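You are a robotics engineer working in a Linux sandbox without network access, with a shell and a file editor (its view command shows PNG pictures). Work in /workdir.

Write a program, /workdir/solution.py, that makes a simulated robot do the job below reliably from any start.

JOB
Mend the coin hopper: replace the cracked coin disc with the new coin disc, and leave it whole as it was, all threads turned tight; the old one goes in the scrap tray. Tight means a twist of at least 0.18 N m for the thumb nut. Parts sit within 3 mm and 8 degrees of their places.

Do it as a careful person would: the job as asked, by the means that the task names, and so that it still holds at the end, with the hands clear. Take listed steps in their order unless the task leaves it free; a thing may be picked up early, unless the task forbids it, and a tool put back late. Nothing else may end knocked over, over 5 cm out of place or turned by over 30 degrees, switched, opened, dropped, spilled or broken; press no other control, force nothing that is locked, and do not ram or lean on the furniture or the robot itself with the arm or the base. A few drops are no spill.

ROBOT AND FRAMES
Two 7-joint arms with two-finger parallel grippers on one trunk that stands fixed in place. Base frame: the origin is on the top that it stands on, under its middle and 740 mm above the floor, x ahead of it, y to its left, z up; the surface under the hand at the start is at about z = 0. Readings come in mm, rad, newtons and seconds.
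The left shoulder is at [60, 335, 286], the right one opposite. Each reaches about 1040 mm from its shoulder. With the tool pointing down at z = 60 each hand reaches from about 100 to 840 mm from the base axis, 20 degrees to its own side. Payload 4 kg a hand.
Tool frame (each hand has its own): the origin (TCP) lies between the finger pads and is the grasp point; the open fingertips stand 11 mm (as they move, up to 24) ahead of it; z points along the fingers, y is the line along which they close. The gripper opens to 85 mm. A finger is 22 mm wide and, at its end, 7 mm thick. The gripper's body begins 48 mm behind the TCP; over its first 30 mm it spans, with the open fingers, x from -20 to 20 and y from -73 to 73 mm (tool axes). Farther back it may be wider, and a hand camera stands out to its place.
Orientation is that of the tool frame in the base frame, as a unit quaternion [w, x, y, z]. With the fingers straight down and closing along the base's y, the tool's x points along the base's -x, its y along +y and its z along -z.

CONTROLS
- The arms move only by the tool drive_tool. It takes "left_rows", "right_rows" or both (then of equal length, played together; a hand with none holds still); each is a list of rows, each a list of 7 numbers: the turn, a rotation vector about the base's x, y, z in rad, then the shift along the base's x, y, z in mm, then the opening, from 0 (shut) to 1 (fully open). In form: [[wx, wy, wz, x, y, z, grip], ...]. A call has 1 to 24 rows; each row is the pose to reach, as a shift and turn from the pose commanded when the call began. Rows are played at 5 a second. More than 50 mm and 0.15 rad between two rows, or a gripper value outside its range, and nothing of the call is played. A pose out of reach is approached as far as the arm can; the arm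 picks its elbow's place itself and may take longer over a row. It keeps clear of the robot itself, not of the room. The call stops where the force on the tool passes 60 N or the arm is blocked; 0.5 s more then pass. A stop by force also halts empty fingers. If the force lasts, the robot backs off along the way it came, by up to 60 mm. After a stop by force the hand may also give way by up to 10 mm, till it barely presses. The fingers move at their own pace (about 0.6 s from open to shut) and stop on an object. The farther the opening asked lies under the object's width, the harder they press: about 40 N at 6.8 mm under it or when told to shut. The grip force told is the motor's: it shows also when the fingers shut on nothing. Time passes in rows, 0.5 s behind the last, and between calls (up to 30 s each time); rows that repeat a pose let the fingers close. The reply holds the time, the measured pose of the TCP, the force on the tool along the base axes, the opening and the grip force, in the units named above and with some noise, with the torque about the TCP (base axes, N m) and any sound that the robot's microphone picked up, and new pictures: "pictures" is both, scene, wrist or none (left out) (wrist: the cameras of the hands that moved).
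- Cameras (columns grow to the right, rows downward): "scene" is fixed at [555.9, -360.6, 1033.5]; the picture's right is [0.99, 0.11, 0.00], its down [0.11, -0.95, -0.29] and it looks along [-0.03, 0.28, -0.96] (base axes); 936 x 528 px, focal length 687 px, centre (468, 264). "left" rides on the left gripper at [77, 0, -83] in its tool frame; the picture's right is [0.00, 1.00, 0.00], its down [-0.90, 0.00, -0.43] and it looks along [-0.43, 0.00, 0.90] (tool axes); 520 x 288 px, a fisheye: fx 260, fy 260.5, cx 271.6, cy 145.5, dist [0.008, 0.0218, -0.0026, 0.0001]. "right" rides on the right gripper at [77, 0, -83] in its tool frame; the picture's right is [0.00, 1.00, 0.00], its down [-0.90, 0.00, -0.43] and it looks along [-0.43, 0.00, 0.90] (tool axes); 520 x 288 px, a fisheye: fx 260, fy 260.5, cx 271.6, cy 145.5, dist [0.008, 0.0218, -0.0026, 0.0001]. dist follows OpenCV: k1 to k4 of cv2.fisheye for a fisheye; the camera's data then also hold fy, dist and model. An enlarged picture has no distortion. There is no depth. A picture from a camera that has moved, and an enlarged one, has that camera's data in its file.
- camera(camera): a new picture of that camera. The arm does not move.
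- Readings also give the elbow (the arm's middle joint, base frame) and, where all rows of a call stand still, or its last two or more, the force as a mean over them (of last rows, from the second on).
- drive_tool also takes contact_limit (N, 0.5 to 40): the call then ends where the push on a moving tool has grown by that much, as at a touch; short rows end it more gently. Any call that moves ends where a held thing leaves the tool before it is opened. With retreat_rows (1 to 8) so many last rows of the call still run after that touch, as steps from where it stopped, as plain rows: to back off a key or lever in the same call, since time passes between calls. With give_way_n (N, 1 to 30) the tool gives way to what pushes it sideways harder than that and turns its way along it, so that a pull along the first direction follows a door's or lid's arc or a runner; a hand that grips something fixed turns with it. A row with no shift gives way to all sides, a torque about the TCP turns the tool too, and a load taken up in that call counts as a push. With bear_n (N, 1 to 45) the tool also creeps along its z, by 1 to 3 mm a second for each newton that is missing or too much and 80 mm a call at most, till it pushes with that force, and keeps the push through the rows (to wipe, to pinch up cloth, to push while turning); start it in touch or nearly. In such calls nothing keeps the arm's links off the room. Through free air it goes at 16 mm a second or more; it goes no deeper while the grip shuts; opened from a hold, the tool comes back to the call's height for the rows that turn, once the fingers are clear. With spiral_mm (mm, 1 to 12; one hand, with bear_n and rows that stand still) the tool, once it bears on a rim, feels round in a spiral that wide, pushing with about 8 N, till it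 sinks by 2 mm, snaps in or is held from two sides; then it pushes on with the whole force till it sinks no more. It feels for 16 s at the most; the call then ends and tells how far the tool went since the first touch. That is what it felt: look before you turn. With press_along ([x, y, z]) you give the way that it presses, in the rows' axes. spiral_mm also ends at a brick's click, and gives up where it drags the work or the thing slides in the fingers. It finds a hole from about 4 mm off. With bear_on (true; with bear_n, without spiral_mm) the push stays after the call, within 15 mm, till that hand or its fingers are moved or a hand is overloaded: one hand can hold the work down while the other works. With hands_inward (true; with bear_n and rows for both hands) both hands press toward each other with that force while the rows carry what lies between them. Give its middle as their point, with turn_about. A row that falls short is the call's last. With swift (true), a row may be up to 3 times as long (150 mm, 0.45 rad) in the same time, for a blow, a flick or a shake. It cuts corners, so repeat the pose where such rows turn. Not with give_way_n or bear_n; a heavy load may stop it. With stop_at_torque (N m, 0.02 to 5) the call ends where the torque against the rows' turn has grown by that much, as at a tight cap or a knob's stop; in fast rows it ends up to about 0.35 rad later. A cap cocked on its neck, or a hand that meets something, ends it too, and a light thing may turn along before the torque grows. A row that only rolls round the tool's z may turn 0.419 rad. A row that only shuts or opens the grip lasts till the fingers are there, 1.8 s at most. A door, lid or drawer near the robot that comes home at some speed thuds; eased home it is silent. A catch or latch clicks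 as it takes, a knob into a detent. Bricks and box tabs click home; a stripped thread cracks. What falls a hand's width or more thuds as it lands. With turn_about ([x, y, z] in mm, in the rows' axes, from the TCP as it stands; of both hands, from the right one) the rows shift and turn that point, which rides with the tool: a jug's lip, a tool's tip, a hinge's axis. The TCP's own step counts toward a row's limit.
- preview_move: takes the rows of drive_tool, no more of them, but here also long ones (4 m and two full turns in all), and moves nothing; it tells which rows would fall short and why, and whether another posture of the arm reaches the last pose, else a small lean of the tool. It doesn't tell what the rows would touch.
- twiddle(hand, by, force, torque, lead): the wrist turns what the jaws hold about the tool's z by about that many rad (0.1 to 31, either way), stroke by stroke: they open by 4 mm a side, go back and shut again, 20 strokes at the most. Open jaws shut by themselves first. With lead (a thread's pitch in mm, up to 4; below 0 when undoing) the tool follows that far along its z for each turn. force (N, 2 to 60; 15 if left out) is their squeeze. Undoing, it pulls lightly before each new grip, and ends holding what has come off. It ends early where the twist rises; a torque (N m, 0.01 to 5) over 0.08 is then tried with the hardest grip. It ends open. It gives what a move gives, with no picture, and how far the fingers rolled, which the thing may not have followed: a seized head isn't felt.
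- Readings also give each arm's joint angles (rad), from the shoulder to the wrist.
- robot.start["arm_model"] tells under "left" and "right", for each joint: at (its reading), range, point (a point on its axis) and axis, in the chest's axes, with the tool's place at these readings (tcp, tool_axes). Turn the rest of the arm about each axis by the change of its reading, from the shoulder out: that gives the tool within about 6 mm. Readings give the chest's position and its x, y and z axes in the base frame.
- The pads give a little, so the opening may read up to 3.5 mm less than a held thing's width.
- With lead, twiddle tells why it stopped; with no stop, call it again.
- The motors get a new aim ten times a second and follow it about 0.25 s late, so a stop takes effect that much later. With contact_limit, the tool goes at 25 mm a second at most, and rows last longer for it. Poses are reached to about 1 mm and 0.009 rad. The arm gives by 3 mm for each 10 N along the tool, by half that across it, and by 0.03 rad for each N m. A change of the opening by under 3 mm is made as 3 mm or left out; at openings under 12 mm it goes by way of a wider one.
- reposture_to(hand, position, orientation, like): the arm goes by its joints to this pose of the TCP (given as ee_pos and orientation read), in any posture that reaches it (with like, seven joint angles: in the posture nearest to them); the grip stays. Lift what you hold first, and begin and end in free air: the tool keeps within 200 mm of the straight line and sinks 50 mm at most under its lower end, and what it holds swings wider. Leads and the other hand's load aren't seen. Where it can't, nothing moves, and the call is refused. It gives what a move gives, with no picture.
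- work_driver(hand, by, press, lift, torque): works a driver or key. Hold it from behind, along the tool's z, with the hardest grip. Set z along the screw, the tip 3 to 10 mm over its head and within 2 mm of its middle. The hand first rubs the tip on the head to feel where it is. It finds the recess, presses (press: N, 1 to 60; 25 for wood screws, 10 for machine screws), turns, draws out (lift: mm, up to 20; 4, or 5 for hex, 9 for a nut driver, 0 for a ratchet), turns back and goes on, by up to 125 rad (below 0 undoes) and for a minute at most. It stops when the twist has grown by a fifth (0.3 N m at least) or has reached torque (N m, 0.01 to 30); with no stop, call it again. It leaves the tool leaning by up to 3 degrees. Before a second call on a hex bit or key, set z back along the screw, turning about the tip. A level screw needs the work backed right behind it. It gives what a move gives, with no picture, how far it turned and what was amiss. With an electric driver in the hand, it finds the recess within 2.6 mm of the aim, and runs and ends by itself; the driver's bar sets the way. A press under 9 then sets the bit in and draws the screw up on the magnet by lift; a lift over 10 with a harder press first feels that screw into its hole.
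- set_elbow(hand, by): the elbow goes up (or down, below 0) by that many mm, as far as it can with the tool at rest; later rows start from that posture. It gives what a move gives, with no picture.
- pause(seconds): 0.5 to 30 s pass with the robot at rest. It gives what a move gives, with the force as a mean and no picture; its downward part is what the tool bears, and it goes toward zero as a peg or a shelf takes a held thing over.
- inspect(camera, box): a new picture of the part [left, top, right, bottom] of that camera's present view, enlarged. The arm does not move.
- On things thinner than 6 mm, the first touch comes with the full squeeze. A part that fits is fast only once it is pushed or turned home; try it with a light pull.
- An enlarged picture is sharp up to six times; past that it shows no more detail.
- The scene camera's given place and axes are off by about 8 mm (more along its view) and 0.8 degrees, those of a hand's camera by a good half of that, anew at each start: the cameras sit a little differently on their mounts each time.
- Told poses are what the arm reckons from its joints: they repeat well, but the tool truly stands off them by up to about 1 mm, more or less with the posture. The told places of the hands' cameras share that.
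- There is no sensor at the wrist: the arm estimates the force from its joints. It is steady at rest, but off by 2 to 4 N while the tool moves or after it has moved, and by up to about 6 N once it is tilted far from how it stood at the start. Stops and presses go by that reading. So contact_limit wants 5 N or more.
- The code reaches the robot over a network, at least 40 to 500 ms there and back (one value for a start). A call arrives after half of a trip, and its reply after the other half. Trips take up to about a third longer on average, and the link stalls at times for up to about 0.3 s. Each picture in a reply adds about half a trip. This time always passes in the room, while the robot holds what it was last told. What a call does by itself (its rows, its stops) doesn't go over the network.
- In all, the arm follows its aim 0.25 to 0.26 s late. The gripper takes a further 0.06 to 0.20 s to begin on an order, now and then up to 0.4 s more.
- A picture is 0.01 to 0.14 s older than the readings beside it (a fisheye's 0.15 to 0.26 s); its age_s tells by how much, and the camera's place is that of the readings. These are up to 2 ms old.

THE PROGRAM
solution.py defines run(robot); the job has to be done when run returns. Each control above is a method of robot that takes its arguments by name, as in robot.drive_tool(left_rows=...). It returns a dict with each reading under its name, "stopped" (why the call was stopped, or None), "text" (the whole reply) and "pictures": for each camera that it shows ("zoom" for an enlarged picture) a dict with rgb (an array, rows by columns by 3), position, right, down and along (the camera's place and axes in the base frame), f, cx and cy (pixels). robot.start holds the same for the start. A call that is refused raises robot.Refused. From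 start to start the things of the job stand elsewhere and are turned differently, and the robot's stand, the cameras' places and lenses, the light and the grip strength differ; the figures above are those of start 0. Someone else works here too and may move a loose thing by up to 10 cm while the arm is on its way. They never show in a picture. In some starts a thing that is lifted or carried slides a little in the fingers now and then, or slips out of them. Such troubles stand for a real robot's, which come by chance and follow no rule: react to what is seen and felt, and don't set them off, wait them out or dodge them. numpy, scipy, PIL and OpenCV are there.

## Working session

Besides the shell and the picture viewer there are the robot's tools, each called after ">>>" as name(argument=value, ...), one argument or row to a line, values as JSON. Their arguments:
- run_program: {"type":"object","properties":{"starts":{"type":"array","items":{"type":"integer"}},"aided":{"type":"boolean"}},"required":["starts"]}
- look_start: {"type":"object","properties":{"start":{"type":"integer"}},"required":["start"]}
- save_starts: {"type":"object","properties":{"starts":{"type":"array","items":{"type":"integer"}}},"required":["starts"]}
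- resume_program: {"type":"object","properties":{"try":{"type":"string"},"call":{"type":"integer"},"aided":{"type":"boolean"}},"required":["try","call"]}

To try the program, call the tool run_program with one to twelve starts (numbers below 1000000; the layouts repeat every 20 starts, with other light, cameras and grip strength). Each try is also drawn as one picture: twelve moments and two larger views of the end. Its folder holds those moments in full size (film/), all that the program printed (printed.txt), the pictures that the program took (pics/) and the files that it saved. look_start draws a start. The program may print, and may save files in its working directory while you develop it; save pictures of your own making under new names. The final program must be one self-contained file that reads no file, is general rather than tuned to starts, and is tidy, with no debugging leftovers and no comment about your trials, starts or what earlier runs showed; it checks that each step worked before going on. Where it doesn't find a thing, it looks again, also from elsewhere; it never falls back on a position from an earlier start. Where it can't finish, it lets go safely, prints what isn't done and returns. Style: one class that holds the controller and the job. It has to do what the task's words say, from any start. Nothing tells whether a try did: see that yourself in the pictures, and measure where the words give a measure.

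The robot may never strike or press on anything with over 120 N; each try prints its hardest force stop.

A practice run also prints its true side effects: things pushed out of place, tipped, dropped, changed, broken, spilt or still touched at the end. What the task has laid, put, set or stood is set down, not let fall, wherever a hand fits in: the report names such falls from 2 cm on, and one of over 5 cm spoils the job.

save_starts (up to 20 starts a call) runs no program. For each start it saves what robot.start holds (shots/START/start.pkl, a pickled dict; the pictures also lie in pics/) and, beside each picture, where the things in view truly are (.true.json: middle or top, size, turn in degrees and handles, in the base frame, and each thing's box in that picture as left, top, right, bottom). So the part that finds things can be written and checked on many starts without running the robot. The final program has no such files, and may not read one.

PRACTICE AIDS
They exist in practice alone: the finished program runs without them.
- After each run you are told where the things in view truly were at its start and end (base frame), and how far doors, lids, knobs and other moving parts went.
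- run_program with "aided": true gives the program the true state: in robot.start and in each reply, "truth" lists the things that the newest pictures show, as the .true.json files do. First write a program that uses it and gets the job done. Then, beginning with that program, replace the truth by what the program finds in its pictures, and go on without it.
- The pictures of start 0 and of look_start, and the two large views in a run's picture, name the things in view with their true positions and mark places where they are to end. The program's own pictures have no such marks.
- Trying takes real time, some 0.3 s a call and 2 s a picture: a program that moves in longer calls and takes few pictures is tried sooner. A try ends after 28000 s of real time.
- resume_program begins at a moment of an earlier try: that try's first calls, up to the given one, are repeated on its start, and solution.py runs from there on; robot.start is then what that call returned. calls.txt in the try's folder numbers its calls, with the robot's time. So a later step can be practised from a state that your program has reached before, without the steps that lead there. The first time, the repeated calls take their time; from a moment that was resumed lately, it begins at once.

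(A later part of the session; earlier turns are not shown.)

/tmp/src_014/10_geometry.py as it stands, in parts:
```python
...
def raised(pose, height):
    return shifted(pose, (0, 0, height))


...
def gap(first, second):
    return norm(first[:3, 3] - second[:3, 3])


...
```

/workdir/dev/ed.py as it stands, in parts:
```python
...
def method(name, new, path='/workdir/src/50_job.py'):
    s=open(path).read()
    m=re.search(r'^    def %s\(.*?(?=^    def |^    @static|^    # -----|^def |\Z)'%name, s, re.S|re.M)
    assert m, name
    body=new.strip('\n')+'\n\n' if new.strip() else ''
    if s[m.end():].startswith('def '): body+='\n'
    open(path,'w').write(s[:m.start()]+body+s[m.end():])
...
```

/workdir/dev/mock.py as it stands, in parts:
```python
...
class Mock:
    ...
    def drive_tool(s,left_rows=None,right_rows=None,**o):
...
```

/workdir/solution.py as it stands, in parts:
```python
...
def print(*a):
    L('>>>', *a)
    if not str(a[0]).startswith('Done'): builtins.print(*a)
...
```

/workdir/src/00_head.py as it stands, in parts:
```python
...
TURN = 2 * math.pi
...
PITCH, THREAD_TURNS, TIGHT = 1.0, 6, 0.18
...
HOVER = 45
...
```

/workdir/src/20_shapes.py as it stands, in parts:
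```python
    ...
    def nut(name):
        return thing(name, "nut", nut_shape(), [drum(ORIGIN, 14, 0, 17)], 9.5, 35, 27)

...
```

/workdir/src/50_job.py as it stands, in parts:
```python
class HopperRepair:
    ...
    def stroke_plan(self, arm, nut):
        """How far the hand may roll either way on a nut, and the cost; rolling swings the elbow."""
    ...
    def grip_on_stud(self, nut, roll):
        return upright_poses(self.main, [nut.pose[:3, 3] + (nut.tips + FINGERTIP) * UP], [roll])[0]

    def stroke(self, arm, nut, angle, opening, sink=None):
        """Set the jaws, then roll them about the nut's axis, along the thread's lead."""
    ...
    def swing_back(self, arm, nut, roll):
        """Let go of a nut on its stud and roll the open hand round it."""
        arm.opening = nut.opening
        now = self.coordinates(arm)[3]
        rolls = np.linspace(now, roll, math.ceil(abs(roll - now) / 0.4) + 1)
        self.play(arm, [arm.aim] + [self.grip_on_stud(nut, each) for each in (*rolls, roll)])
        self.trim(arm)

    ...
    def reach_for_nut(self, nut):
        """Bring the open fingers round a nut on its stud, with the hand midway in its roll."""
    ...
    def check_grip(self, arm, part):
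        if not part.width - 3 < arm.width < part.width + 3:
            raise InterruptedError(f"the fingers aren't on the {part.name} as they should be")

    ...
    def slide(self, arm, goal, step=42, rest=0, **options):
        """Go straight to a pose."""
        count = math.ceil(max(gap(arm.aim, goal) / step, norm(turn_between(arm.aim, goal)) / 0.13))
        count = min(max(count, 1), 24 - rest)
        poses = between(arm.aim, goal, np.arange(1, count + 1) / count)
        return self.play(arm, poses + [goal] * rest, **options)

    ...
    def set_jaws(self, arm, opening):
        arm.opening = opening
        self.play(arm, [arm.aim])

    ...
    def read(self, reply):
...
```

```bash
cd /workdir && cat dev/tail.py dev/ed.py dev/tw.py dev/build.sh; ls runs | tail -20
```

```text
# ======================= DEBUG TAIL =======================
import builtins, time, traceback, sys, os
np.set_printoptions(precision=1, suppress=True, linewidth=220)
_log = open('log.txt', 'w')
def L(*a): builtins.print(*a, file=_log, flush=True)
def print(*a):
    L('>>>', *a)
    if not str(a[0]).startswith('Done'): builtins.print(*a)
NAMES = {'new coin disc': 'coin disc', 'bowl': 'hopper bowl', 'hopper': 'hopper bowl', 'first thumb nut': 'thumb nut', 'second thumb nut': 'thumb nut', 'leaflet': 'coin hopper leaflet'}
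class Proxy:
    def __init__(s, robot):
        s.r = robot; s.start = robot.start; s.Refused = robot.Refused; s.n = 0; s.truth = robot.start.get('truth') or []; s.t = 0; s.pics = 0
    def __getattr__(s, name):
        def call(**k):
            r = getattr(s.r, name)(**k); s.n += 1
            if r.get('truth'): s.truth = r['truth']
            s.t = r.get('t', s.t)
            st = '/'.join([f.name for f in traceback.extract_stack()[:-1] if f.name not in ('run', 'attempt', 'drive', 'play', 'wrapped', '<module>', '<genexpr>', '<listcomp>')][-3:])
            if name in ('camera', 'inspect'):
                s.pics += 1; L(s.n, name, k, st, 'pic', s.pics); return r
            h = 'left' if 'left_rows' in k or k.get('hand') == 'left' or (name == 'pause' and s.job.main.name == 'left') else 'right'
            rows = k.get(h + '_rows'); A = s.job.arms[h]
            ex = [l for l in r['text'].split('\n') if not l.startswith(('left', 'right', 'chest', 't:', 'stopped', 'truth'))]
            w, x, y, z = r[h + '_orientation']; P = motion([*r[h + '_ee_pos'], *Rotation.from_quat([x, y, z, w]).as_rotvec()])
            B = Record(shoulder=A.shoulder, pose=P, elbow=np.array(r[h + '_elbow'])); c = coordinates_of(B, P[None])[0]
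            err = (P[:3, 3] - A.aim[:3, 3] - rows[-1][3:6]) if rows else ''
            L(s.n, f'{s.t:.0f}s', h[0], st, len(rows) if rows else name, {a: b for a, b in k.items() if 'rows' not in a and a != 'hand'} or '', P[:3, 3], f'r{c[3]:.2f} l{norm(c[4:]):.2f} sw{elbow_swing(B)[0]:.2f}', 'e', err,
              'F', r[h + '_wrist_force'], 'Tz', r[h + '_torque'][2], 'w', r[h + '_grip_width'], 'g', r[h + '_grasp_force'], 'STOP ' + r['stopped'][:110] if r['stopped'] else '', *[e[:200] for e in ex if not e.startswith('stops so')])
            return r
        return call
def _truth(job, thing, pose):
    c = [t for t in job.robot.truth if t['name'] == NAMES.get(thing.name, thing.name) and 'centre' in t]
    if not c: return ''
    mid = carry(pose, (0, 0, thing.shape.height / 2 if thing.kind != 'hopper' else 81))
    t = min(c, key=lambda t: norm(mid - t['centre']))
    return f"err {mid - t['centre']} yaw {math.degrees(wrap(yaw_of(pose) - math.radians(t['yaw']), thing.shape.period or 1e-9)):.1f} tilt {t['tilt']}"
_fit = fit; _best = [0, 0]
def fit(*a, **k):
    r = _fit(*a, **k)
    if r.share > _best[0]: _best[:] = r.share, r.shown
    return r
def _wrap(name):
    f = getattr(HopperRepair, name)
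    def wrapped(self, *a, **k):
        _best[:] = 0, 0; t = time.process_time()
        try: r = f(self, *a, **k)
        finally:
            if name == 'check_hold' and a[0].held:
                A = a[0]; L('   HOLD', A.held.name, f'share {_best[0]:.2f}/{_best[1]:.2f}', A.hold[:3, 3], f'lean {math.degrees(lean_of(A.pose @ A.hold)):.1f}', _truth(self, A.held, A.pose @ A.hold))
        if name == 'sight':
            L('   SIGHT', a[0].name, f'share {_best[0]:.2f}/{_best[1]:.2f} cpu {time.process_time() - t:.1f}', *((r[1].pose[:3, 3], f'{math.degrees(yaw_of(r[1].pose)):.1f} lean {math.degrees(lean_of(r[1].pose)):.1f}', _truth(self, a[0], r[1].pose)) if r[1] else ('NONE',)))
        if name == 'spot_leaflet': L('   LEAFLET', r, _best, r and self.things.leaflet.pose[:2, 3], [t['centre'] for t in self.robot.truth if 'leaflet' in t['name']])
        if name == 'twist_borne': L('   TWIST', round(r, 3))
        if name == 'calibrate': C = self.cameras[a[0].name].correction; L('   CAL', C[:3, 3], np.degrees(turn_between(ORIGIN, C)), a[1].pose[:3, 3], _truth(self, a[1], a[1].pose))
        return r
    setattr(HopperRepair, name, wrapped)
for _n in ('sight', 'check_hold', 'spot_leaflet', 'twist_borne', 'calibrate'): _wrap(_n)
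def run(robot):
    p = Proxy(robot); p.job = HopperRepair(p)
    try: p.job.run()
    except Exception: L(traceback.format_exc()); raise
    builtins.print(f't {p.t:.0f} calls {p.n} pics {p.pics} cpu {time.process_time():.0f} main {p.job.main.name}')
import re
def sub(path, old, new, count=1):
    s=open(path).read()
    assert s.count(old)>=1, (path, old)
    assert count!=1 or s.count(old)==1, ('multi', path, old)
    open(path,'w').write(s.replace(old,new))
def method(name, new, path='/workdir/src/50_job.py'):
    s=open(path).read()
    m=re.search(r'^    def %s\(.*?(?=^    def |^    @static|^    # -----|^def |\Z)'%name, s, re.S|re.M)
    assert m, name
    body=new.strip('\n')+'\n\n' if new.strip() else ''
    if s[m.end():].startswith('def '): body+='\n'
    open(path,'w').write(s[:m.start()]+body+s[m.end():])
def function(name, new, path):
    s=open(path).read()
    m=re.search(r'^def %s\(.*?(?=^def |^# -----|^class |\Z)'%name, s, re.S|re.M)
    assert m, name
    body=(new.strip('\n')+('\n\n\n' if m.end()<len(s) else '\n')) if new.strip() else ''
    open(path,'w').write(s[:m.start()]+body+s[m.end():])
H,G,S,V,A,J=['/workdir/src/'+n+'.py' for n in ('00_head','10_geometry','20_shapes','30_vision','40_arm','50_job')]
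import re,sys
for s in sys.argv[1:]:
    L=open(f'/workdir/runs/{s}/log.txt').read().split('\n'); o=''
    for l in L:
        m=re.search(r'^(\d+) \d+s . (\S+) (\S+) .*?\[\s*(\S+)\s+(\S+)\s+(\S+)\s*\] r(\S+) .*Tz (\S+) w (\S+) g (\S+)',l)
        if 'TWIST' in l: o+=f' => {l.split()[1]}\n'
        if '>>>' in l and ('fit the' in l and 'nut' in l or 'tight' in l): o+=l+'\n'
        if not m: continue
        n,st,rows,x,y,z,r,T,w,g=m.groups()
        if 'turn_tight/stroke' in st: o+=f'{n} hard r{r} w{w} g{g} T{T}'
        elif 'twist_borne' in st: o+=f' {T}'
        elif 'tighten/stroke' in st: o+=f'{n} light z{z} w{w} g{g} T{T}\n'
    print(o)
#!/bin/bash
# build.sh [tail.py ...] -> solution.py
cd /workdir; cat src/[0-8]*.py "$@" > solution.py; python3 -m py_compile solution.py && wc -l solution.py
012_start32
012_start34
012_start36
012_start37
013_start0
014_start0
014_start1
015_start0
016_start40
016_start43
016_start45
016_start46
016_start47
016_start49
016_start50
016_start53
016_start55
016_start56
016_start58
016_start59
```

```bash
cd /workdir && python3 dev/tw.py 016_start40 | head -70; grep -n "^27[0-9] \|^28[0-9] " runs/016_start40/log.txt | cut -c1-220
```

```text
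260 light z97. w26.2 g19.2 T0.01
262 light z96.5 w26.2 g20.1 T-0.19
264 light z95.4 w26.2 g19.7 T-0.1
266 light z94.6 w26.2 g19.7 T-0.09
268 light z94.5 w26.2 g19.5 T-0.06
270 light z94.2 w26.2 g19.7 T-0.01
272 light z93.6 w26.2 g19.6 T-0.01
274 light z93.3 w26.2 g19.6 T-0.22
276 light z92.7 w26.2 g19.1 T-0.06
278 light z91.6 w26.2 g19.8 T-0.11
280 light z91. w26.9 g19.4 T0.2
282 hard r0.40 w27.5 g34.9 T-0.11 -0.16 -0.1 -0.1 => -0.06
286 hard r0.20 w26.9 g35.1 T0.04 -0.25 -0.21 -0.21 => -0.04
291 light z92. w27.2 g20.0 T-0.29
293 hard r0.40 w27.5 g34.4 T0.17 -0.21 -0.1 -0.1 => -0.11
297 hard r0.20 w26.2 g34.1 T0.07 -0.04 -0.1 -0.11 => 0.07
302 light z92.5 w27.2 g19.6 T-0.14
304 hard r0.40 w28.2 g34.8 T-0.04 -0.11 -0.16 -0.16 => 0.05
308 hard r0.20 w26.9 g34.7 T0.03 -0.28 -0.07 -0.07 => -0.21
313 light z92.5 w27.2 g19.6 T-0.24
315 hard r0.40 w28.2 g34.7 T-0.04 0.09 0.01 0.02 => 0.07
319 hard r0.20 w26.9 g35.2 T-0.27 -0.38 -0.22 -0.22 => -0.16
324 light z92.1 w27.2 g19.0 T-0.06
326 hard r0.40 w28.2 g35.0 T0.11 -0.06 -0.03 -0.03 => -0.03
330 hard r0.20 w26.9 g34.9 T-0.18 -0.52 -0.34 -0.34 => -0.18
335 light z92.2 w27.5 g19.8 T-0.34
337 hard r0.40 w28.2 g34.4 T0.04 -0.02 -0.07 -0.07 => 0.05
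341 hard r0.20 w26.9 g35.0 T-0.34 -0.04 -0.14 -0.13 => 0.09
346 light z92.3 w27.5 g19.5 T-0.07
348 hard r0.40 w28.2 g35.0 T-0.06 -0.07 -0.15 -0.15 => 0.08
352 hard r0.20 w26.9 g34.7 T-0.18 -0.15 -0.05 -0.04 => -0.11
357 light z92. w27.2 g19.1 T0.03
359 hard r0.41 w28.2 g34.1 T-0.01 -0.15 -0.09 -0.1 => -0.05
363 hard r0.20 w26.9 g35.1 T-0.15 -0.24 0.07 0.07 => -0.31
>>> Trouble: the first thumb nut doesn't get tight.
373 light z92. w27.5 g19.6 T-0.12
375 hard r0.41 w28.2 g34.7 T0.16 -0.16 -0.04 -0.05 => -0.11
379 hard r0.20 w26.9 g34.6 T-0.08 0.04 -0.05 -0.05 => 0.09
384 light z92.6 w27.5 g18.8 T-0.13
386 hard r0.41 w28.2 g34.9 T0.16 -0.17 -0.04 -0.04 => -0.13
390 hard r0.20 w26.9 g34.5 T-0.23 -0.56 -0.23 -0.23 => -0.33
395 light z92.1 w27.5 g19.6 T-0.13
397 hard r0.40 w28.2 g34.6 T0.21 0.03 -0.13 -0.12 => 0.15
401 hard r0.20 w26.9 g34.7 T-0.09 -0.4 -0.12 -0.12 => -0.28
405 hard r0.01 w27.2 g34.6 T0.29 0.33 -0.07 -0.07 => 0.4
>>> Done: fit the first thumb nut.
432 light z97.6 w27.5 g19.8 T-0.17
434 light z96.5 w27.5 g19.8 T-0.07
436 light z95.7 w26.9 g19.3 T-0.2
438 light z95.3 w26.2 g20.1 T-0.23
440 light z94.7 w26.2 g20.2 T0.0
442 light z94.1 w26.2 g19.9 T0.1
444 light z93.8 w26.2 g20.4 T-0.07
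446 light z92.6 w26.2 g19.8 T0.1
448 light z92.3 w26.2 g19.7 T0.03
450 light z92.6 w26.2 g19.1 T-0.14
452 light z91.6 w26.9 g20.2 T-0.05
454 hard r0.41 w28.2 g34.5 T0.34 -0.1 0.13 0.13 => -0.23
458 hard r0.20 w26.9 g34.9 T-0.17 -0.38 -0.18 -0.18 => -0.2
463 light z92.3 w28.2 g20.9 T0.12
465 hard r0.41 w27.2 g34.7 T0.28 -0.01 0.05 0.05 => -0.06
469 hard r0.20 w28.2 g34.8 T0.33 -0.08 0.03 0.03 => -0.11
474 light z92.4 w28.2 g20.8 T0.11
476 hard r0.41 w27.2 g35.0 T0.34 0.18 -0.16 -0.16 => 0.34
480 hard r0.20 w28.2 g34.8 T0.18 -0.3 -0.15 -0.15 => -0.15
484 hard r0.00 w27.2 g34.7 T-0.13 -0.15 -0.19 -0.18 => 0.03
489 light z92.2 w28.2 g19.9 T-0.06
491 hard r0.41 w27.2 g35.2 T0.24 0.12 -0.09 -0.08 => 0.2
495 hard r0.21 w28.2 g35.2 T0.32 0.27 0.01 0.01 => 0.26
499 hard r0.00 w27.5 g34.4 T0.01 0.17 0.13 0.14 => 0.03
329:270 562s r put_on/tighten/stroke 10  [587.7 -21.4  94.2] r-1.60 l0.01 sw-0.95 e [0.8 0.  0.4] F [3.5, 2.3, 0.2] Tz -0.01 w 26.2 g 19.7 
330:271 566s r put_on/tighten/swing_back 11  [586.7 -22.   94.1] r1.60 l0.00 sw1.02 e [-0.1 -0.7  0.2] F [0.3, 1.8, -0.6] Tz -0.2 w 35.2 g 0.1 
331:272 570s r put_on/tighten/stroke 10  [587.6 -21.   93.6] r-1.61 l0.01 sw-0.96 e [0.7 0.1 0.1] F [3.5, -0.3, 0.1] Tz -0.01 w 26.2 g 19.6 
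332:273 574s r put_on/tighten/swing_back 12  [586.4 -20.9  93.7] r1.60 l0.00 sw0.74 e [-0.4  0.4  0.3] F [1.2, 0.6, 0.3] Tz -0.1 w 35.2 g 0.1 
333:274 577s r put_on/tighten/stroke 10  [587.8 -21.6  93.3] r-1.61 l0.01 sw-0.96 e [ 0.8 -0.1  0.3] F [3.9, 0.4, 1.2] Tz -0.22 w 26.2 g 19.6 
334:275 581s r put_on/tighten/swing_back 12  [586.3 -20.9  93. ] r1.60 l0.00 sw0.74 e [-0.5  0.4  0.1] F [1.8, 1.4, 0.2] Tz -0.02 w 35.2 g 0.2 
335:276 585s r put_on/tighten/stroke 10  [587.6 -21.   92.7] r-1.61 l0.01 sw-0.95 e [0.6 0.5 0.3] F [2.8, 1.7, 0.2] Tz -0.06 w 26.2 g 19.1 
336:277 589s r put_on/tighten/swing_back 12  [586.9 -21.4  92.1] r1.60 l0.00 sw0.73 e [ 0.1 -0.1 -0.3] F [0.0, 0.2, 0.5] Tz -0.09 w 35.2 g 0.2 
337:278 593s r put_on/tighten/stroke 10  [587.8 -21.4  91.6] r-1.60 l0.01 sw-0.95 e [ 1.  -0.1 -0.2] F [2.9, 2.7, 0.4] Tz -0.11 w 26.2 g 19.8 
338:279 597s r put_on/tighten/swing_back 12  [587.5 -20.9  92.1] r1.60 l0.00 sw0.74 e [0.7 0.4 0.2] F [0.9, 0.0, 0.0] Tz -0.29 w 35.2 g 0.1 
339:280 601s r put_on/tighten/stroke 10  [587.4 -20.9  91. ] r-1.60 l0.00 sw-0.94 e [ 0.9  0.6 -0.5] F [3.2, 1.6, -0.4] Tz 0.2 w 26.9 g 19.4 
340:281 604s r tighten/turn_tight/swing_back 9  [586.4 -21.3  91.6] r0.60 l0.01 sw0.48 e [-0.4  0.   0.1] F [0.5, 0.7, -1.3] Tz -0.18 w 35.2 g 0.0 
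341:282 606s r tighten/turn_tight/stroke 3  [586.9 -21.5  91.8] r0.40 l0.01 sw0.44 e [ 0.2 -0.2  0.3] F [1.4, 2.3, -0.1] Tz -0.11 w 27.5 g 34.9 
342:283 608s r tighten/turn_tight/twist_borne pause {'seconds': 0.8} [586.9 -21.6  91.8] r0.40 l0.01 sw0.44 e  F [0.2, 2.2, -0.1] Tz -0.16 w 27.5 g 34.4 
343:284 609s r turn_tight/twist_borne/set_jaws 1  [586.9 -21.7  91.7] r0.40 l0.01 sw0.44 e [ 0.2 -0.4  0.2] F [0.5, 1.1, -0.2] Tz -0.1 w 35.2 g 0.0 
344:285 610s r tighten/turn_tight/twist_borne pause {'seconds': 0.6} [586.9 -21.6  91.7] r0.40 l0.01 sw0.44 e  F [0.4, 1.0, -0.2] Tz -0.1 w 35.2 g 0.0 
346:286 612s r tighten/turn_tight/stroke 3  [587.1 -21.4  91.8] r0.20 l0.01 sw0.40 e [ 0.4 -0.1  0.3] F [1.3, -0.3, -1.9] Tz 0.04 w 26.9 g 35.1 
347:287 613s r tighten/turn_tight/twist_borne pause {'seconds': 0.8} [587.1 -21.4  91.8] r0.20 l0.01 sw0.40 e  F [1.2, 0.1, -1.8] Tz -0.25 w 26.9 g 34.5 
348:288 614s r turn_tight/twist_borne/set_jaws 1  [586.7 -21.3  91.4] r0.20 l0.01 sw0.40 e [ 0.  -0.  -0.1] F [-0.5, 0.5, -1.1] Tz -0.21 w 34.9 g 0.0 
349:289 616s r tighten/turn_tight/twist_borne pause {'seconds': 0.6} [586.7 -21.4  91.4] r0.20 l0.01 sw0.40 e  F [-0.5, 0.6, -1.0] Tz -0.21 w 34.9 g 0.1 
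```

```bash
cd /workdir && ls runs/016_start40; cat runs/016_start40/printed.txt | tail -60 | cut -c1-250
```

```text
calls.txt
film
film.png
log.txt
pics
printed.txt
solution.py
Trouble: the first thumb nut slipped out of the fingers.
Trouble: the second thumb nut slipped out of the fingers.
Trouble: the first thumb nut doesn't get tight.
The hopper is mended.
t 1088 calls 525 pics 53 cpu 47 main right
```

```bash
cd /workdir && sed -n 270,283p runs/016_start40/calls.txt | cut -c1-150; mkdir -p exp; cat > exp/base.py <<'EOF'
import numpy as np, math
from scipy.spatial.transform import Rotation
np.set_printoptions(precision=2, suppress=True, linewidth=200)
class X:
    def __init__(s, robot, h='right'):
        s.r=robot; s.h=h; s.last=robot.start; s.show('start', robot.start)
    def show(s, tag, r):
        h=s.h; s.last=r
        w,x,y,z=r[h+'_orientation']; M=Rotation.from_quat([x,y,z,w]).as_matrix()
        yaw=math.atan2(-M[1,0],-M[0,0])
        ex=[l for l in r['text'].split('\n') if not l.startswith(('left','right','chest','t:','stopped','truth','stops so'))] if tag!='start' else []
        print(tag, f"t{r['t']:.1f}", r[h+'_ee_pos'], f'yaw{yaw:.2f}', 'F', r[h+'_wrist_force'], 'Tz', r[h+'_torque'][2], 'w', r[h+'_grip_width'], 'g', r[h+'_grasp_force'], r.get('stopped') or '', *ex)
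        return r
    def drive(s, tag, rows, **k):
        return s.show(tag, s.r.drive_tool(**{s.h+'_rows':[list(map(float,r)) for r in rows]}, **k))
    def roll(s, tag, ang, step, grip, lead=1, rest=0, **k):
        n=max(1,math.ceil(abs(ang)/step))
        rows=[[0,0,ang*i/n,0,0,lead*ang*i/n/6.283,grip] for i in range(1,n+1)]
        return s.drive(tag, rows+[rows[-1]]*rest, **k)
    def jaws(s, grip, tag='jaws'):
        return s.drive(tag, [[0,0,0,0,0,0,grip]])
EOF
cat exp/base.py > solution.py; cat >> solution.py <<'EOF'
def run(robot):
    x=X(robot)
    x.roll('open', -1.0, 0.4, 35/85, 0, rest=1)
    for i in range(3):
        r=x.show('twiddle', robot.twiddle(hand='right', by=5, force=15, torque=0.25, lead=1))
    x.show('twiddle', robot.twiddle(hand='right', by=2, force=15, torque=0.35, lead=1))
EOF
```

```text
270 562.0 s drive_tool
271 565.8 s drive_tool
272 569.5 s drive_tool
273 573.6 s drive_tool
274 577.3 s drive_tool
275 581.4 s drive_tool
276 585.3 s drive_tool
277 589.4 s drive_tool
278 593.4 s drive_tool
279 597.4 s drive_tool
280 601.4 s drive_tool
281 604.5 s drive_tool
282 606.1 s drive_tool
283 607.6 s pause
```

>>> resume_program(
  try="runs/016_start40",
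  call=277,
  aided=true,
)

```text
start 40: the program ran to its end; ended at 660 s after 5 calls; force stops 0; side effects: none; picture: runs/017_start40/film.png
truly, at the start (base frame, mm): coin disc middle [713.0, -104.0, 10.0], turned 101.0 degrees; stirrer middle [500.0, -20.0, 72.0], turned 0.0 degrees; hopper bowl middle [500.0, -20.0, 81.0], turned 0.0 degrees; spindle cap middle [500.0, -20.0, 89.0], turned 0.0 degrees; thumb nut middle [412.0, -20.0, 67.0], turned 0.0 degrees; thumb nut middle [588.0, -20.0, 67.0], turned 0.0 degrees; cracked coin disc middle [500.0, -20.0, 56.0], turned 0.0 degrees; scrap top [757.0, 100.0, 4.0], turned 23.0 degrees; coin hopper leaflet middle [409.0, 181.0, 133.0], turned -2.0 degrees
truly, at the end (base frame, mm): coin disc middle [500.0, -20.0, 56.0], turned 90.0 degrees; stirrer middle [500.0, -20.0, 72.0], turned 0.0 degrees; hopper bowl middle [500.0, -20.0, 81.0], turned 0.0 degrees; spindle cap middle [500.0, -20.0, 89.0], turned 0.0 degrees; thumb nut middle [338.0, -54.0, 9.0], turned 180.0 degrees; thumb nut middle [588.0, -20.0, 67.0], turned 5.0 degrees; cracked coin disc middle [749.0, 96.0, 14.0], turned 23.0 degrees; scrap top [757.0, 100.0, 4.0], turned 23.0 degrees; scrap tray middle [757.0, 100.0, 18.0], turned 23.0 degrees; coin hopper leaflet middle [409.0, 181.0, 133.0], turned -2.0 degrees
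start t589.4 [586.8, -21.6, 92.0] yaw-1.00 F [0.0, 0.2, 0.5] Tz -0.09 w 35.2 g 0.1 
open t591.0 [587.6, -21.2, 92.5] yaw-2.01 F [0.0, 0.0, 0.0] Tz -0.25 w 35.2 g 0.0 
twiddle t612.3 [587.4, -21.1, 92.0] yaw2.43 F [0.3, 0.0, -0.1] Tz -0.23 w 41.9 g 0.1  fingers rolled: 4.992 strokes: 3
twiddle t627.3 [587.1, -21.2, 91.8] yaw0.78 F [0.4, 0.9, 1.0] Tz -0.08 w 41.9 g 0.0 the twist at the wrist rose to the torque asked for fingers rolled: 1.257 strokes: 3
twiddle t648.0 [587.2, -21.2, 91.5] yaw-2.39 F [0.1, 0.8, 0.3] Tz -0.1 w 40.6 g 0.0 the twist at the wrist rose to the torque asked for fingers rolled: 0.035 strokes: 2
twiddle t659.5 [587.2, -21.2, 91.4] yaw-2.42 F [-0.4, 0.9, -0.4] Tz -0.05 w 40.6 g 0.0 the twist at the wrist rose to the torque asked for fingers rolled: 0.035 strokes: 2
```

```bash
cd /workdir && cat >> exp/base.py <<'EOF'
    def truth(s, name='thumb nut', near=(588,-20)):
        r=s.r.camera(camera=s.h)
        c=[t for t in r.get('truth',[]) if t['name']==name]
        t=min(c,key=lambda t: np.hypot(t['centre'][0]-near[0],t['centre'][1]-near[1])) if c else None
        print('      TRUTH', t and {k:v for k,v in t.items() if k not in ('box','name','size')})
EOF
cat exp/base.py > solution.py; cat >> solution.py <<'EOF'
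def run(robot):
    x=X(robot)
    x.truth()
    x.roll('open', -1.0, 0.4, 35/85, 0, rest=1)
    x.show('twiddle', robot.twiddle(hand='right', by=5, force=15, lead=1)); x.truth()
    x.show('twiddle', robot.twiddle(hand='right', by=3, force=15, torque=0.06, lead=1)); x.truth()
    for tq in (0.1,0.14,0.18,0.22,0.26,0.3,0.35,0.45,0.6):
        x.show(f'twiddle {tq}', robot.twiddle(hand='right', by=2, force=15, torque=tq, lead=1)); x.truth()
EOF
```

```text
(no output)
```

>>> resume_program(
  try="runs/016_start40",
  call=277,
  aided=true,
)

```text
start 40: the program ran to its end; ended at 770 s after 24 calls; force stops 0; side effects: none; picture: runs/018_start40/film.png
truly, at the start (base frame, mm): coin disc middle [713.0, -104.0, 10.0], turned 101.0 degrees; stirrer middle [500.0, -20.0, 72.0], turned 0.0 degrees; hopper bowl middle [500.0, -20.0, 81.0], turned 0.0 degrees; spindle cap middle [500.0, -20.0, 89.0], turned 0.0 degrees; thumb nut middle [412.0, -20.0, 67.0], turned 0.0 degrees; thumb nut middle [588.0, -20.0, 67.0], turned 0.0 degrees; cracked coin disc middle [500.0, -20.0, 56.0], turned 0.0 degrees; scrap top [757.0, 100.0, 4.0], turned 23.0 degrees; coin hopper leaflet middle [409.0, 181.0, 133.0], turned -2.0 degrees
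truly, at the end (base frame, mm): coin disc middle [500.0, -20.0, 56.0], turned 90.0 degrees; stirrer middle [500.0, -20.0, 72.0], turned 0.0 degrees; hopper bowl middle [500.0, -20.0, 81.0], turned 0.0 degrees; spindle cap middle [500.0, -20.0, 89.0], turned 0.0 degrees; thumb nut middle [338.0, -54.0, 9.0], turned 180.0 degrees; thumb nut middle [588.0, -20.0, 67.0], turned -2.0 degrees; cracked coin disc middle [749.0, 96.0, 14.0], turned 23.0 degrees; scrap top [757.0, 100.0, 4.0], turned 23.0 degrees; scrap tray middle [757.0, 100.0, 18.0], turned 23.0 degrees; coin hopper leaflet middle [409.0, 181.0, 133.0], turned -2.0 degrees
 wrist rose to the torque asked for fingers rolled: 1.047 strokes: 3
      TRUTH {'centre': [588.0, -20.0, 67.0], 'yaw': 16.0, 'tilt': 0, 'foot_top_z': [58.0, 75.0]}
twiddle 0.1 t639.9 [587.4, -20.9, 91.0] yaw1.14 F [-0.1, 0.9, 0.2] Tz -0.12 w 41.9 g 0.1 the twist at the wrist rose to the torque asked for fingers rolled: 0.035 strokes: 2
      TRUTH {'centre': [588.0, -20.0, 67.0], 'yaw': 16.0, 'tilt': 0, 'foot_top_z': [58.0, 75.0]}
twiddle 0.14 t652.7 [587.6, -20.9, 90.9] yaw0.78 F [1.0, 0.8, 1.0] Tz -0.13 w 41.9 g 0.0 the twist at the wrist rose to the torque asked for fingers rolled: 0.192 strokes: 2
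      TRUTH {'centre': [588.0, -20.0, 67.0], 'yaw': 9.0, 'tilt': 0, 'foot_top_z': [58.0, 75.0]}
twiddle 0.18 t671.7 [587.4, -21.2, 90.5] yaw2.42 F [0.7, 1.8, -0.7] Tz -0.13 w 40.6 g 0.1 the twist at the wrist rose to the torque asked for fingers rolled: 0.017 strokes: 2
      TRUTH {'centre': [588.0, -20.0, 67.0], 'yaw': 6.0, 'tilt': 0, 'foot_top_z': [58.0, 75.0]}
twiddle 0.22 t683.3 [587.7, -21.4, 90.4] yaw2.40 F [-0.6, 1.5, 0.7] Tz -0.14 w 41.9 g 0.1 the twist at the wrist rose to the torque asked for fingers rolled: 0.017 strokes: 2
      TRUTH {'centre': [588.0, -20.0, 67.0], 'yaw': 6.0, 'tilt': 0, 'foot_top_z': [58.0, 75.0]}
twiddle 0.26 t696.6 [587.6, -21.8, 90.5] yaw1.91 F [0.5, 0.7, 0.9] Tz -0.04 w 41.9 g 0.1 the twist at the wrist rose to the torque asked for fingers rolled: 0.384 strokes: 2
      TRUTH {'centre': [588.0, -20.0, 67.0], 'yaw': 1.0, 'tilt': 0, 'foot_top_z': [58.0, 75.0]}
twiddle 0.3 t708.6 [587.6, -21.9, 90.2] yaw1.87 F [1.1, 1.7, -1.6] Tz -0.32 w 40.6 g 0.0 the twist at the wrist rose to the torque asked for fingers rolled: 0.017 strokes: 2
      TRUTH {'centre': [588.0, -20.0, 67.0], 'yaw': 0.0, 'tilt': 0, 'foot_top_z': [58.0, 75.0]}
twiddle 0.35 t720.7 [587.5, -21.5, 90.0] yaw1.83 F [1.2, 1.1, -0.3] Tz -0.06 w 41.3 g 0.1 the twist at the wrist rose to the torque asked for fingers rolled: 0.017 strokes: 2
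      TRUTH {'centre': [588.0, -20.0, 67.0], 'yaw': 0.0, 'tilt': 0, 'foot_top_z': [58.0, 75.0]}
twiddle 0.45 t737.8 [587.6, -21.0, 90.0] yaw0.90 F [-0.8, 0.5, -0.1] Tz -0.07 w 41.3 g 0.0  fingers rolled: 2.007 strokes: 2
      TRUTH {'centre': [588.0, -20.0, 67.0], 'yaw': -1.0, 'tilt': 0, 'foot_top_z': [58.0, 75.0]}
twiddle 0.6 t769.0 [587.6, -21.0, 89.7] yaw1.01 F [1.0, 0.6, 0.0] Tz -0.3 w 41.9 g 0.0  fingers rolled: 2.007 strokes: 3
      TRUTH {'centre': [588.0, -20.0, 67.0], 'yaw': -2.0, 'tilt': 0, 'foot_top_z': [58.0, 75.0]}
```

```bash
cd /workdir && cat > exp/base.py <<'EOF'
import numpy as np, math
from scipy.spatial.transform import Rotation
np.set_printoptions(precision=2, suppress=True, linewidth=200)
LOG=open('log.txt','w')
def P(*a): print(*a,file=LOG,flush=True)
class X:
    def __init__(s, robot, h='right'):
        s.r=robot; s.h=h; s.last=robot.start; s.show('start', robot.start)
    def show(s, tag, r):
        h=s.h; s.last=r
        w,x,y,z=r[h+'_orientation']; M=Rotation.from_quat([x,y,z,w]).as_matrix()
        yaw=s.yaw=math.atan2(-M[1,0],-M[0,0]); s.pos=np.array(r[h+'_ee_pos'])
        ex=[l for l in r['text'].split('\n') if not l.startswith(('left','right','chest','t:','stopped','truth','stops so'))] if tag!='start' else []
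        P(tag, f"t{r['t']:.1f}", r[h+'_ee_pos'], f'yaw{yaw:.2f}', 'F', r[h+'_wrist_force'], 'Tz', r[h+'_torque'][2], 'w', r[h+'_grip_width'], 'g', r[h+'_grasp_force'], (r.get('stopped') or '')[:90], *ex)
        return r
    def drive(s, tag, rows, **k):
        return s.show(tag, s.r.drive_tool(**{s.h+'_rows':[list(map(float,r)) for r in rows]}, **k))
    def roll(s, tag, ang, step, grip, lead=0, rest=0, pre=0, last=(), **k):
        n=max(1,math.ceil(abs(ang)/step-1e-6))
        rows=[[0,0,ang*i/n,0,0,lead*ang*i/n/6.283,grip] for i in range(1,n+1)]
        for i,g in enumerate(last[::-1]): rows[-1-i][6]=g
        return s.drive(tag, [[0,0,0,0,0,0,grip]]*pre+rows+[rows[-1]]*rest, **k)
    def jaws(s, grip, tag='jaws'):
        return s.drive(tag, [[0,0,0,0,0,0,grip]])
    def truth(s, name='thumb nut', near=(588,-20)):
        r=s.r.camera(camera=s.h)
        c=[t for t in r.get('truth',[]) if t['name']==name]
        t=min(c,key=lambda t: np.hypot(t['centre'][0]-near[0],t['centre'][1]-near[1])) if c else None
        P('      TRUTH', t and (t['centre'], t['yaw'], t['tilt']))
EOF
cat exp/base.py > solution.py; cat >> solution.py <<'EOF'
def run(robot):
    x=X(robot); O=35/85
    for step in (0.05, 0.15):
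        for tq in (0.1,0.15,0.2,0.25):
            y0=x.yaw
            x.roll('pre', -0.3, step, O)
            x.roll(f'open {step} {tq}', -1.0, step, O, stop_at_torque=tq)
            x.roll('back', y0-x.yaw, 0.4, O, rest=1)
    x.truth()
    for tq in (0.15,0.2,0.25,0.25,0.25,0.25,0.25,0.25,0.25,0.3):
        y0=x.yaw
        x.roll('pre', -0.3, 0.1, 0, pre=1, lead=1)
        x.roll(f'hard {tq}', -1.0, 0.1, 0, lead=1, stop_at_torque=tq)
        x.truth()
        x.jaws(O)
        x.roll('back', y0-x.yaw, 0.4, O, rest=1)
    x.truth()
    for i in range(5):
        y0=x.yaw
        x.roll('go', -1.6-0.1*i, 0.1, 0, pre=1, last=[O]*5)
        x.truth()
        x.roll('back', y0-x.yaw+0.05, 0.4, O, rest=1)
EOF
```

```text
(no output)
```

>>> resume_program(
  try="runs/016_start40",
  call=277,
  aided=true,
)

```text
start 40: the program ran to its end; ended at 768 s after 91 calls; force stops 0; side effects: none; picture: runs/019_start40/film.png
truly, at the start (base frame, mm): coin disc middle [713.0, -104.0, 10.0], turned 101.0 degrees; stirrer middle [500.0, -20.0, 72.0], turned 0.0 degrees; hopper bowl middle [500.0, -20.0, 81.0], turned 0.0 degrees; spindle cap middle [500.0, -20.0, 89.0], turned 0.0 degrees; thumb nut middle [412.0, -20.0, 67.0], turned 0.0 degrees; thumb nut middle [588.0, -20.0, 67.0], turned 0.0 degrees; cracked coin disc middle [500.0, -20.0, 56.0], turned 0.0 degrees; scrap top [757.0, 100.0, 4.0], turned 23.0 degrees; coin hopper leaflet middle [409.0, 181.0, 133.0], turned -2.0 degrees
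truly, at the end (base frame, mm): coin disc middle [500.0, -20.0, 56.0], turned 90.0 degrees; stirrer middle [500.0, -20.0, 72.0], turned 0.0 degrees; hopper bowl middle [500.0, -20.0, 81.0], turned 0.0 degrees; spindle cap middle [500.0, -20.0, 89.0], turned 0.0 degrees; thumb nut middle [338.0, -54.0, 9.0], turned 180.0 degrees; thumb nut middle [588.0, -20.0, 67.0], turned -3.0 degrees; cracked coin disc middle [749.0, 96.0, 14.0], turned 23.0 degrees; scrap top [757.0, 100.0, 4.0], turned 23.0 degrees; scrap tray middle [757.0, 100.0, 18.0], turned 23.0 degrees; coin hopper leaflet middle [409.0, 181.0, 133.0], turned -2.0 degrees
```

```bash
cd /workdir && grep -v "^back" runs/019_start40/log.txt | sed -E 's/ t[0-9.]+ \[[^]]*\]//; s/F \[[^]]*\] //' | cut -c1-150
```

```text
start yaw-1.00 Tz -0.09 w 35.2 g 0.1 
pre yaw-1.31 Tz -0.18 w 35.2 g 0.2 
open 0.05 0.1 yaw-1.48 Tz -0.14 w 35.2 g 0.1 stopped in row 5 (right hand): the torque grew by the amount asked; the commanded pose is 
pre yaw-1.31 Tz 0.03 w 35.2 g 0.0 
open 0.05 0.15 yaw-2.31 Tz -0.21 w 35.2 g 0.0 
pre yaw-1.30 Tz -0.04 w 35.2 g 0.0 
open 0.05 0.2 yaw-2.30 Tz -0.11 w 35.2 g 0.0 
pre yaw-1.29 Tz -0.15 w 35.2 g 0.1 
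open 0.05 0.25 yaw-2.04 Tz 0.09 w 35.2 g 0.0 stopped in row 16 (right hand): the torque grew by the amount asked; the commanded pose is
pre yaw-1.29 Tz -0.05 w 35.2 g 0.0 
open 0.15 0.1 yaw-2.29 Tz 0.02 w 35.2 g 0.1 
pre yaw-1.28 Tz -0.12 w 35.2 g 0.0 
open 0.15 0.15 yaw-2.03 Tz -0.17 w 35.2 g 0.0 stopped in row 7 (right hand): the torque grew by the amount asked; the commanded pose is 
pre yaw-1.28 Tz -0.2 w 35.2 g 0.1 
open 0.15 0.2 yaw-1.71 Tz 0.09 w 35.2 g 0.1 stopped in row 4 (right hand): the torque grew by the amount asked; the commanded pose is 
pre yaw-1.29 Tz -0.01 w 35.2 g 0.0 
open 0.15 0.25 yaw-2.29 Tz -0.04 w 35.2 g 0.0 
      TRUTH ([588.0, -20.0, 68.0], 11.0, 0)
pre yaw-1.28 Tz 0.03 w 26.9 g 34.8 
hard 0.15 yaw-2.29 Tz -0.07 w 26.9 g 35.1 
      TRUTH ([588.0, -20.0, 67.0], -61.0, 0)
jaws yaw-2.29 Tz -0.09 w 34.9 g 0.1 
pre yaw-1.28 Tz -0.05 w 26.9 g 34.9 
hard 0.2 yaw-2.29 Tz 0.03 w 26.9 g 35.1 
      TRUTH ([588.0, -20.0, 67.0], -132.0, 0)
jaws yaw-2.29 Tz 0.0 w 34.9 g 0.0 
pre yaw-1.28 Tz 0.03 w 26.9 g 34.9 
hard 0.25 yaw-2.28 Tz -0.1 w 26.9 g 34.5 
      TRUTH ([588.0, -20.0, 67.0], 156.0, 0)
jaws yaw-2.28 Tz -0.12 w 34.9 g 0.0 
pre yaw-1.28 Tz -0.1 w 26.9 g 34.6 
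hard 0.25 yaw-2.27 Tz 0.13 w 26.9 g 34.7 stopped in row 10 (right hand): the torque grew by the amount asked; the commanded pose is
      TRUTH ([588.0, -20.0, 67.0], 84.0, 0)
jaws yaw-2.27 Tz 0.13 w 34.9 g 0.0 
pre yaw-1.28 Tz -0.18 w 26.9 g 34.8 
hard 0.25 yaw-1.92 Tz -0.08 w 26.9 g 34.6 stopped in row 7 (right hand): the torque grew by the amount asked; the commanded pose is 
      TRUTH ([588.0, -20.0, 67.0], 33.0, 0)
jaws yaw-1.92 Tz -0.06 w 34.9 g 0.0 
pre yaw-1.27 Tz -0.2 w 28.2 g 34.6 
hard 0.25 yaw-1.36 Tz -0.11 w 28.2 g 35.1 stopped in row 3 (right hand): the torque grew by the amount asked; the commanded pose is 
      TRUTH ([588.0, -20.0, 67.0], 13.0, 0)
jaws yaw-1.35 Tz -0.06 w 34.9 g 0.0 
pre yaw-1.27 Tz 0.29 w 26.9 g 35.3 
hard 0.25 yaw-2.27 Tz 0.03 w 28.2 g 34.5 
      TRUTH ([588.0, -20.0, 67.0], 0.0, 0)
jaws yaw-2.27 Tz -0.16 w 34.9 g 0.1 
pre yaw-1.27 Tz 0.22 w 26.9 g 35.0 
hard 0.25 yaw-1.31 Tz -0.28 w 26.9 g 34.5 stopped in row 2 (right hand): the torque grew by the amount asked; the commanded pose is 
      TRUTH ([588.0, -20.0, 67.0], -1.0, 0)
jaws yaw-1.30 Tz -0.25 w 34.9 g 0.0 
pre yaw-1.28 Tz 0.09 w 26.9 g 35.5 
hard 0.25 yaw-1.47 Tz -0.33 w 27.5 g 34.8 stopped in row 3 (right hand): the torque grew by the amount asked; the commanded pose is 
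      TRUTH ([588.0, -20.0, 67.0], -1.0, 0)
jaws yaw-1.47 Tz -0.24 w 34.9 g 0.0 
pre yaw-1.27 Tz 0.08 w 26.2 g 34.7 
hard 0.3 yaw-2.28 Tz 0.0 w 28.2 g 34.8 
      TRUTH ([588.0, -20.0, 67.0], -1.0, 0)
jaws yaw-2.28 Tz -0.19 w 34.9 g 0.0 
      TRUTH ([588.0, -20.0, 67.0], -1.0, 0)
go yaw-2.58 Tz 0.01 w 34.9 g 0.0 
      TRUTH ([588.0, -20.0, 67.0], -2.0, 0)
go yaw-2.63 Tz -0.1 w 34.9 g 0.1 
      TRUTH ([588.0, -20.0, 67.0], -2.0, 0)
go yaw-2.67 Tz -0.2 w 35.2 g 0.1 
      TRUTH ([588.0, -20.0, 67.0], -2.0, 0)
go yaw-2.73 Tz -0.11 w 35.2 g 0.1 
      TRUTH ([588.0, -20.0, 67.0], -3.0, 0)
go yaw-2.77 Tz -0.1 w 35.2 g 0.1 
      TRUTH ([588.0, -20.0, 67.0], -3.0, 0)
```

```bash
cd /workdir && python3 - <<'EOF'
exec(open('/workdir/dev/ed.py').read())
method('twist_borne','')
method('tighten','''
    def tighten(self, nut):
        """Run a nut down with a light grip, then turn it with the hardest till that slips."""
        arm = self.main
        half = self.stroke_plan(arm, nut)[0]
        if gap(arm.pose, self.grip_on_stud(nut, 0)) > 6:
            self.reach_for_nut(nut)
        tight_rounds = 0
        for _ in range(math.ceil((THREAD_TURNS + 3) * TURN / (2 * half))):
            left = (nut.pose - nut.seat)[2, 3]
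            self.swing_back(arm, nut, half)
            if left > 0.1 * PITCH:
                self.stroke(arm, nut, -2 * half, nut.width - 5)
                self.check_grip(arm, nut)
                nut.pose = raised(nut.seat, max(0, left - PITCH * 2 * half / TURN))
                continue
            self.stroke(arm, nut, -2 * half, 0, 0)
            self.check_grip(arm, nut)
            tight_rounds += self.bears_twist(arm, nut)
            if tight_rounds == 2:
                return self.slide(arm, raised(arm.aim, HOVER), rest=1)
        raise InterruptedError(f"the {nut.name} doesn't get tight")
''')
method('turn_tight','''
    def bears_twist(self, arm, nut):
        """Whether a nut resists with more than the twist asked for.

        The twist is the torque that goes as the jaws open. It swings as the fingers ride over the
        nut's ribs, so it is tried at several places.
        """
        self.swing_back(arm, nut, 0.5)
        for _ in range(9):
            self.stroke(arm, nut, -0.11, 0, 0)
            gripping = arm.torque[2]
            self.set_jaws(arm, nut.opening)
            if gripping - arm.torque[2] > 1.2 * TIGHT:
                return True
        return False
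''')
EOF
for s in 40 43 45 46 47 49 50 53 55 56 58 59; do echo -n "$s g: "; grep -o " g [0-9.]*" runs/016_start$s/log.txt | sort -k2 -n | tail -1 | tr '\n' ' '; grep -o "heard.*" runs/016_start$s/log.txt | sort | uniq -c | tr '\n' ' '; echo; done; cat runs/016_start47/log.txt | cut -c1-200 | head -40
```

```text
40 g:  g 35.6       1 heard: pop       1 heard: snap       2 heard: thud 
43 g:  g 42.6       3 heard: pop       3 heard: snap 
45 g:  g 42.8       1 heard: pop       1 heard: snap 
46 g:  g 31.9       1 heard: pop       1 heard: snap 
47 g:  g 0.1 
49 g:  g 36.8       1 heard: pop       1 heard: snap 
50 g:  g 35.6       1 heard: pop       1 heard: snap 
53 g:  g 41.5       1 heard: pop       1 heard: snap       1 heard: thud 
55 g:  g 43.5       1 heard: pop 
56 g:  g 44.5       1 heard: pop       1 heard: snap 
58 g:  g 32.0       1 heard: pop       1 heard: snap 
59 g:  g 36.8       1 heard: pop       1 heard: snap 
1 camera {'camera': 'scene'} _run_code/survey/picture pic 1
2 camera {'camera': 'left'} _run_code/survey/picture pic 2
3 camera {'camera': 'right'} _run_code/survey/picture pic 3
4 inspect {'camera': 'scene', 'box': [347, 259, 482, 342]} spot/sight/zoom pic 4
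   SIGHT hopper share 0.87/0.86 cpu 2.3 [174.9 -13.4   7.9] -90.1 lean 0.5 err [ -5.  -12.7   7.9] yaw -0.1 tilt 0
   LEAFLET True [np.float64(0.7938144329896907), np.float64(0.5606936416184971)] [386.1 -18.6] [[484.0, -10.0, 133.0]]
>>> Done: find the hopper.
5 camera {'camera': 'scene'} _run_code/prepare/picture pic 5
6 inspect {'camera': 'scene', 'box': [503, 295, 567, 359]} spot/sight/zoom pic 6
   SIGHT new coin disc share 0.87/1.00 cpu 0.5 [ 149.4 -232.7    7.1] 38.2 lean 0.2 err [ -4.6 -13.6   6.6] yaw 0.2 tilt 0
7 inspect {'camera': 'scene', 'box': [539, 188, 631, 274]} spot/sight/zoom pic 7
   SIGHT scrap tray share 0.72/1.01 cpu 0.2 [ 340.3 -334.1   -5.6] 2.1 lean 0.1 err [  2.3 -18.1  -6.1] yaw 0.1 tilt 0
8 23s r prepare/park/raise_elbow set_elbow {'by': 300} [ 409.  -358.4  296.2] r-3.07 l0.00 sw0.28 e  F [0.8, 0.3, -0.4] Tz 0.02 w 85.3 g 0.1 
9 24s r prepare/park/raise_elbow set_elbow {'by': 300} [ 408.9 -358.5  296. ] r-3.07 l0.00 sw0.28 e  F [0.8, 0.3, -0.6] Tz 0.01 w 85.3 g 0.0 
10 25s r prepare/park/raise_elbow set_elbow {'by': 300} [ 408.9 -358.5  296.1] r-3.07 l0.00 sw0.28 e  F [0.8, 0.4, -0.5] Tz 0.02 w 85.3 g 0.1 
>>> Trouble: the right arm can't make way.
11 32s r prepare/park/raise_elbow set_elbow {'by': 300} [ 408.9 -358.5  296. ] r-3.07 l0.00 sw0.28 e  F [1.0, 0.4, -0.6] Tz 0.01 w 85.3 g 0.1 
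12 33s r prepare/park/raise_elbow set_elbow {'by': 300} [ 408.9 -358.5  296. ] r-3.07 l0.00 sw0.28 e  F [0.7, 0.2, -0.4] Tz 0.02 w 85.3 g 0.1 
13 34s r prepare/park/raise_elbow set_elbow {'by': 300} [ 408.9 -358.5  296. ] r-3.07 l0.00 sw0.28 e  F [0.8, 0.3, -0.5] Tz 0.02 w 85.3 g 0.1 
>>> Trouble: the right arm can't make way.
14 41s r prepare/park/raise_elbow set_elbow {'by': 300} [ 408.9 -358.5  296. ] r-3.07 l0.00 sw0.28 e  F [0.7, 0.3, -0.5] Tz 0.03 w 85.3 g 0.0 
15 42s r prepare/park/raise_elbow set_elbow {'by': 300} [ 408.9 -358.5  296. ] r-3.07 l0.00 sw0.28 e  F [0.7, 0.4, -0.4] Tz 0.02 w 85.3 g 0.0 
16 43s r prepare/park/raise_elbow set_elbow {'by': 300} [ 408.9 -358.5  296. ] r-3.07 l0.00 sw0.28 e  F [0.8, 0.4, -0.4] Tz 0.03 w 85.3 g 0.0 
>>> Trouble: the right arm can't make way.
17 49s r prepare/park/raise_elbow set_elbow {'by': 300} [ 408.9 -358.5  296. ] r-3.07 l0.00 sw0.28 e  F [0.7, 0.4, -0.4] Tz 0.03 w 85.3 g 0.0 
18 50s r prepare/park/raise_elbow set_elbow {'by': 300} [ 408.9 -358.5  296. ] r-3.07 l0.00 sw0.28 e  F [0.7, 0.4, -0.4] Tz 0.03 w 85.3 g 0.1 
19 52s r prepare/park/raise_elbow set_elbow {'by': 300} [ 408.9 -358.5  296. ] r-3.07 l0.00 sw0.28 e  F [0.8, 0.4, -0.4] Tz 0.02 w 85.3 g 0.1 
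>>> Trouble: the right arm can't make way.
20 58s r prepare/park/raise_elbow set_elbow {'by': 300} [ 408.9 -358.5  296. ] r-3.07 l0.00 sw0.28 e  F [0.8, 0.4, -0.3] Tz 0.04 w 85.3 g 0.1 
21 59s r prepare/park/raise_elbow set_elbow {'by': 300} [ 408.9 -358.5  296. ] r-3.07 l0.00 sw0.28 e  F [0.7, 0.3, -0.5] Tz 0.03 w 85.3 g 0.1 
22 60s r prepare/park/raise_elbow set_elbow {'by': 300} [ 408.9 -358.5  296. ] r-3.07 l0.00 sw0.28 e  F [0.6, 0.5, -0.5] Tz 0.02 w 85.3 g 0.1 
>>> Trouble: the right arm can't make way.
23 67s r prepare/park/raise_elbow set_elbow {'by': 300} [ 408.9 -358.5  296. ] r-3.07 l0.00 sw0.28 e  F [0.6, 0.3, -0.4] Tz 0.03 w 85.3 g 0.1 
24 68s r prepare/park/raise_elbow set_elbow {'by': 300} [ 408.9 -358.5  296. ] r-3.07 l0.00 sw0.28 e  F [0.8, 0.4, -0.4] Tz 0.03 w 85.3 g 0.0 
25 69s r prepare/park/raise_elbow set_elbow {'by': 300} [ 408.9 -358.5  296. ] r-3.07 l0.00 sw0.28 e  F [0.7, 0.4, -0.4] Tz 0.02 w 85.3 g 0.0 
>>> Trouble: the right arm can't make way.
26 75s r prepare/park/raise_elbow set_elbow {'by': 300} [ 408.9 -358.5  296. ] r-3.07 l0.00 sw0.28 e  F [0.8, 0.5, -0.5] Tz 0.03 w 85.3 g 0.1 
27 76s r prepare/park/raise_elbow set_elbow {'by': 300} [ 408.9 -358.5  296. ] r-3.07 l0.00 sw0.28 e  F [0.8, 0.3, -0.3] Tz 0.03 w 85.3 g 0.1 
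28 77s r prepare/park/raise_elbow set_elbow {'by': 300} [ 408.9 -358.5  296. ] r-3.07 l0.00 sw0.28 e  F [0.9, 0.3, -0.3] Tz 0.02 w 85.3 g 0.1 
>>> Trouble: the right arm can't make way.
```

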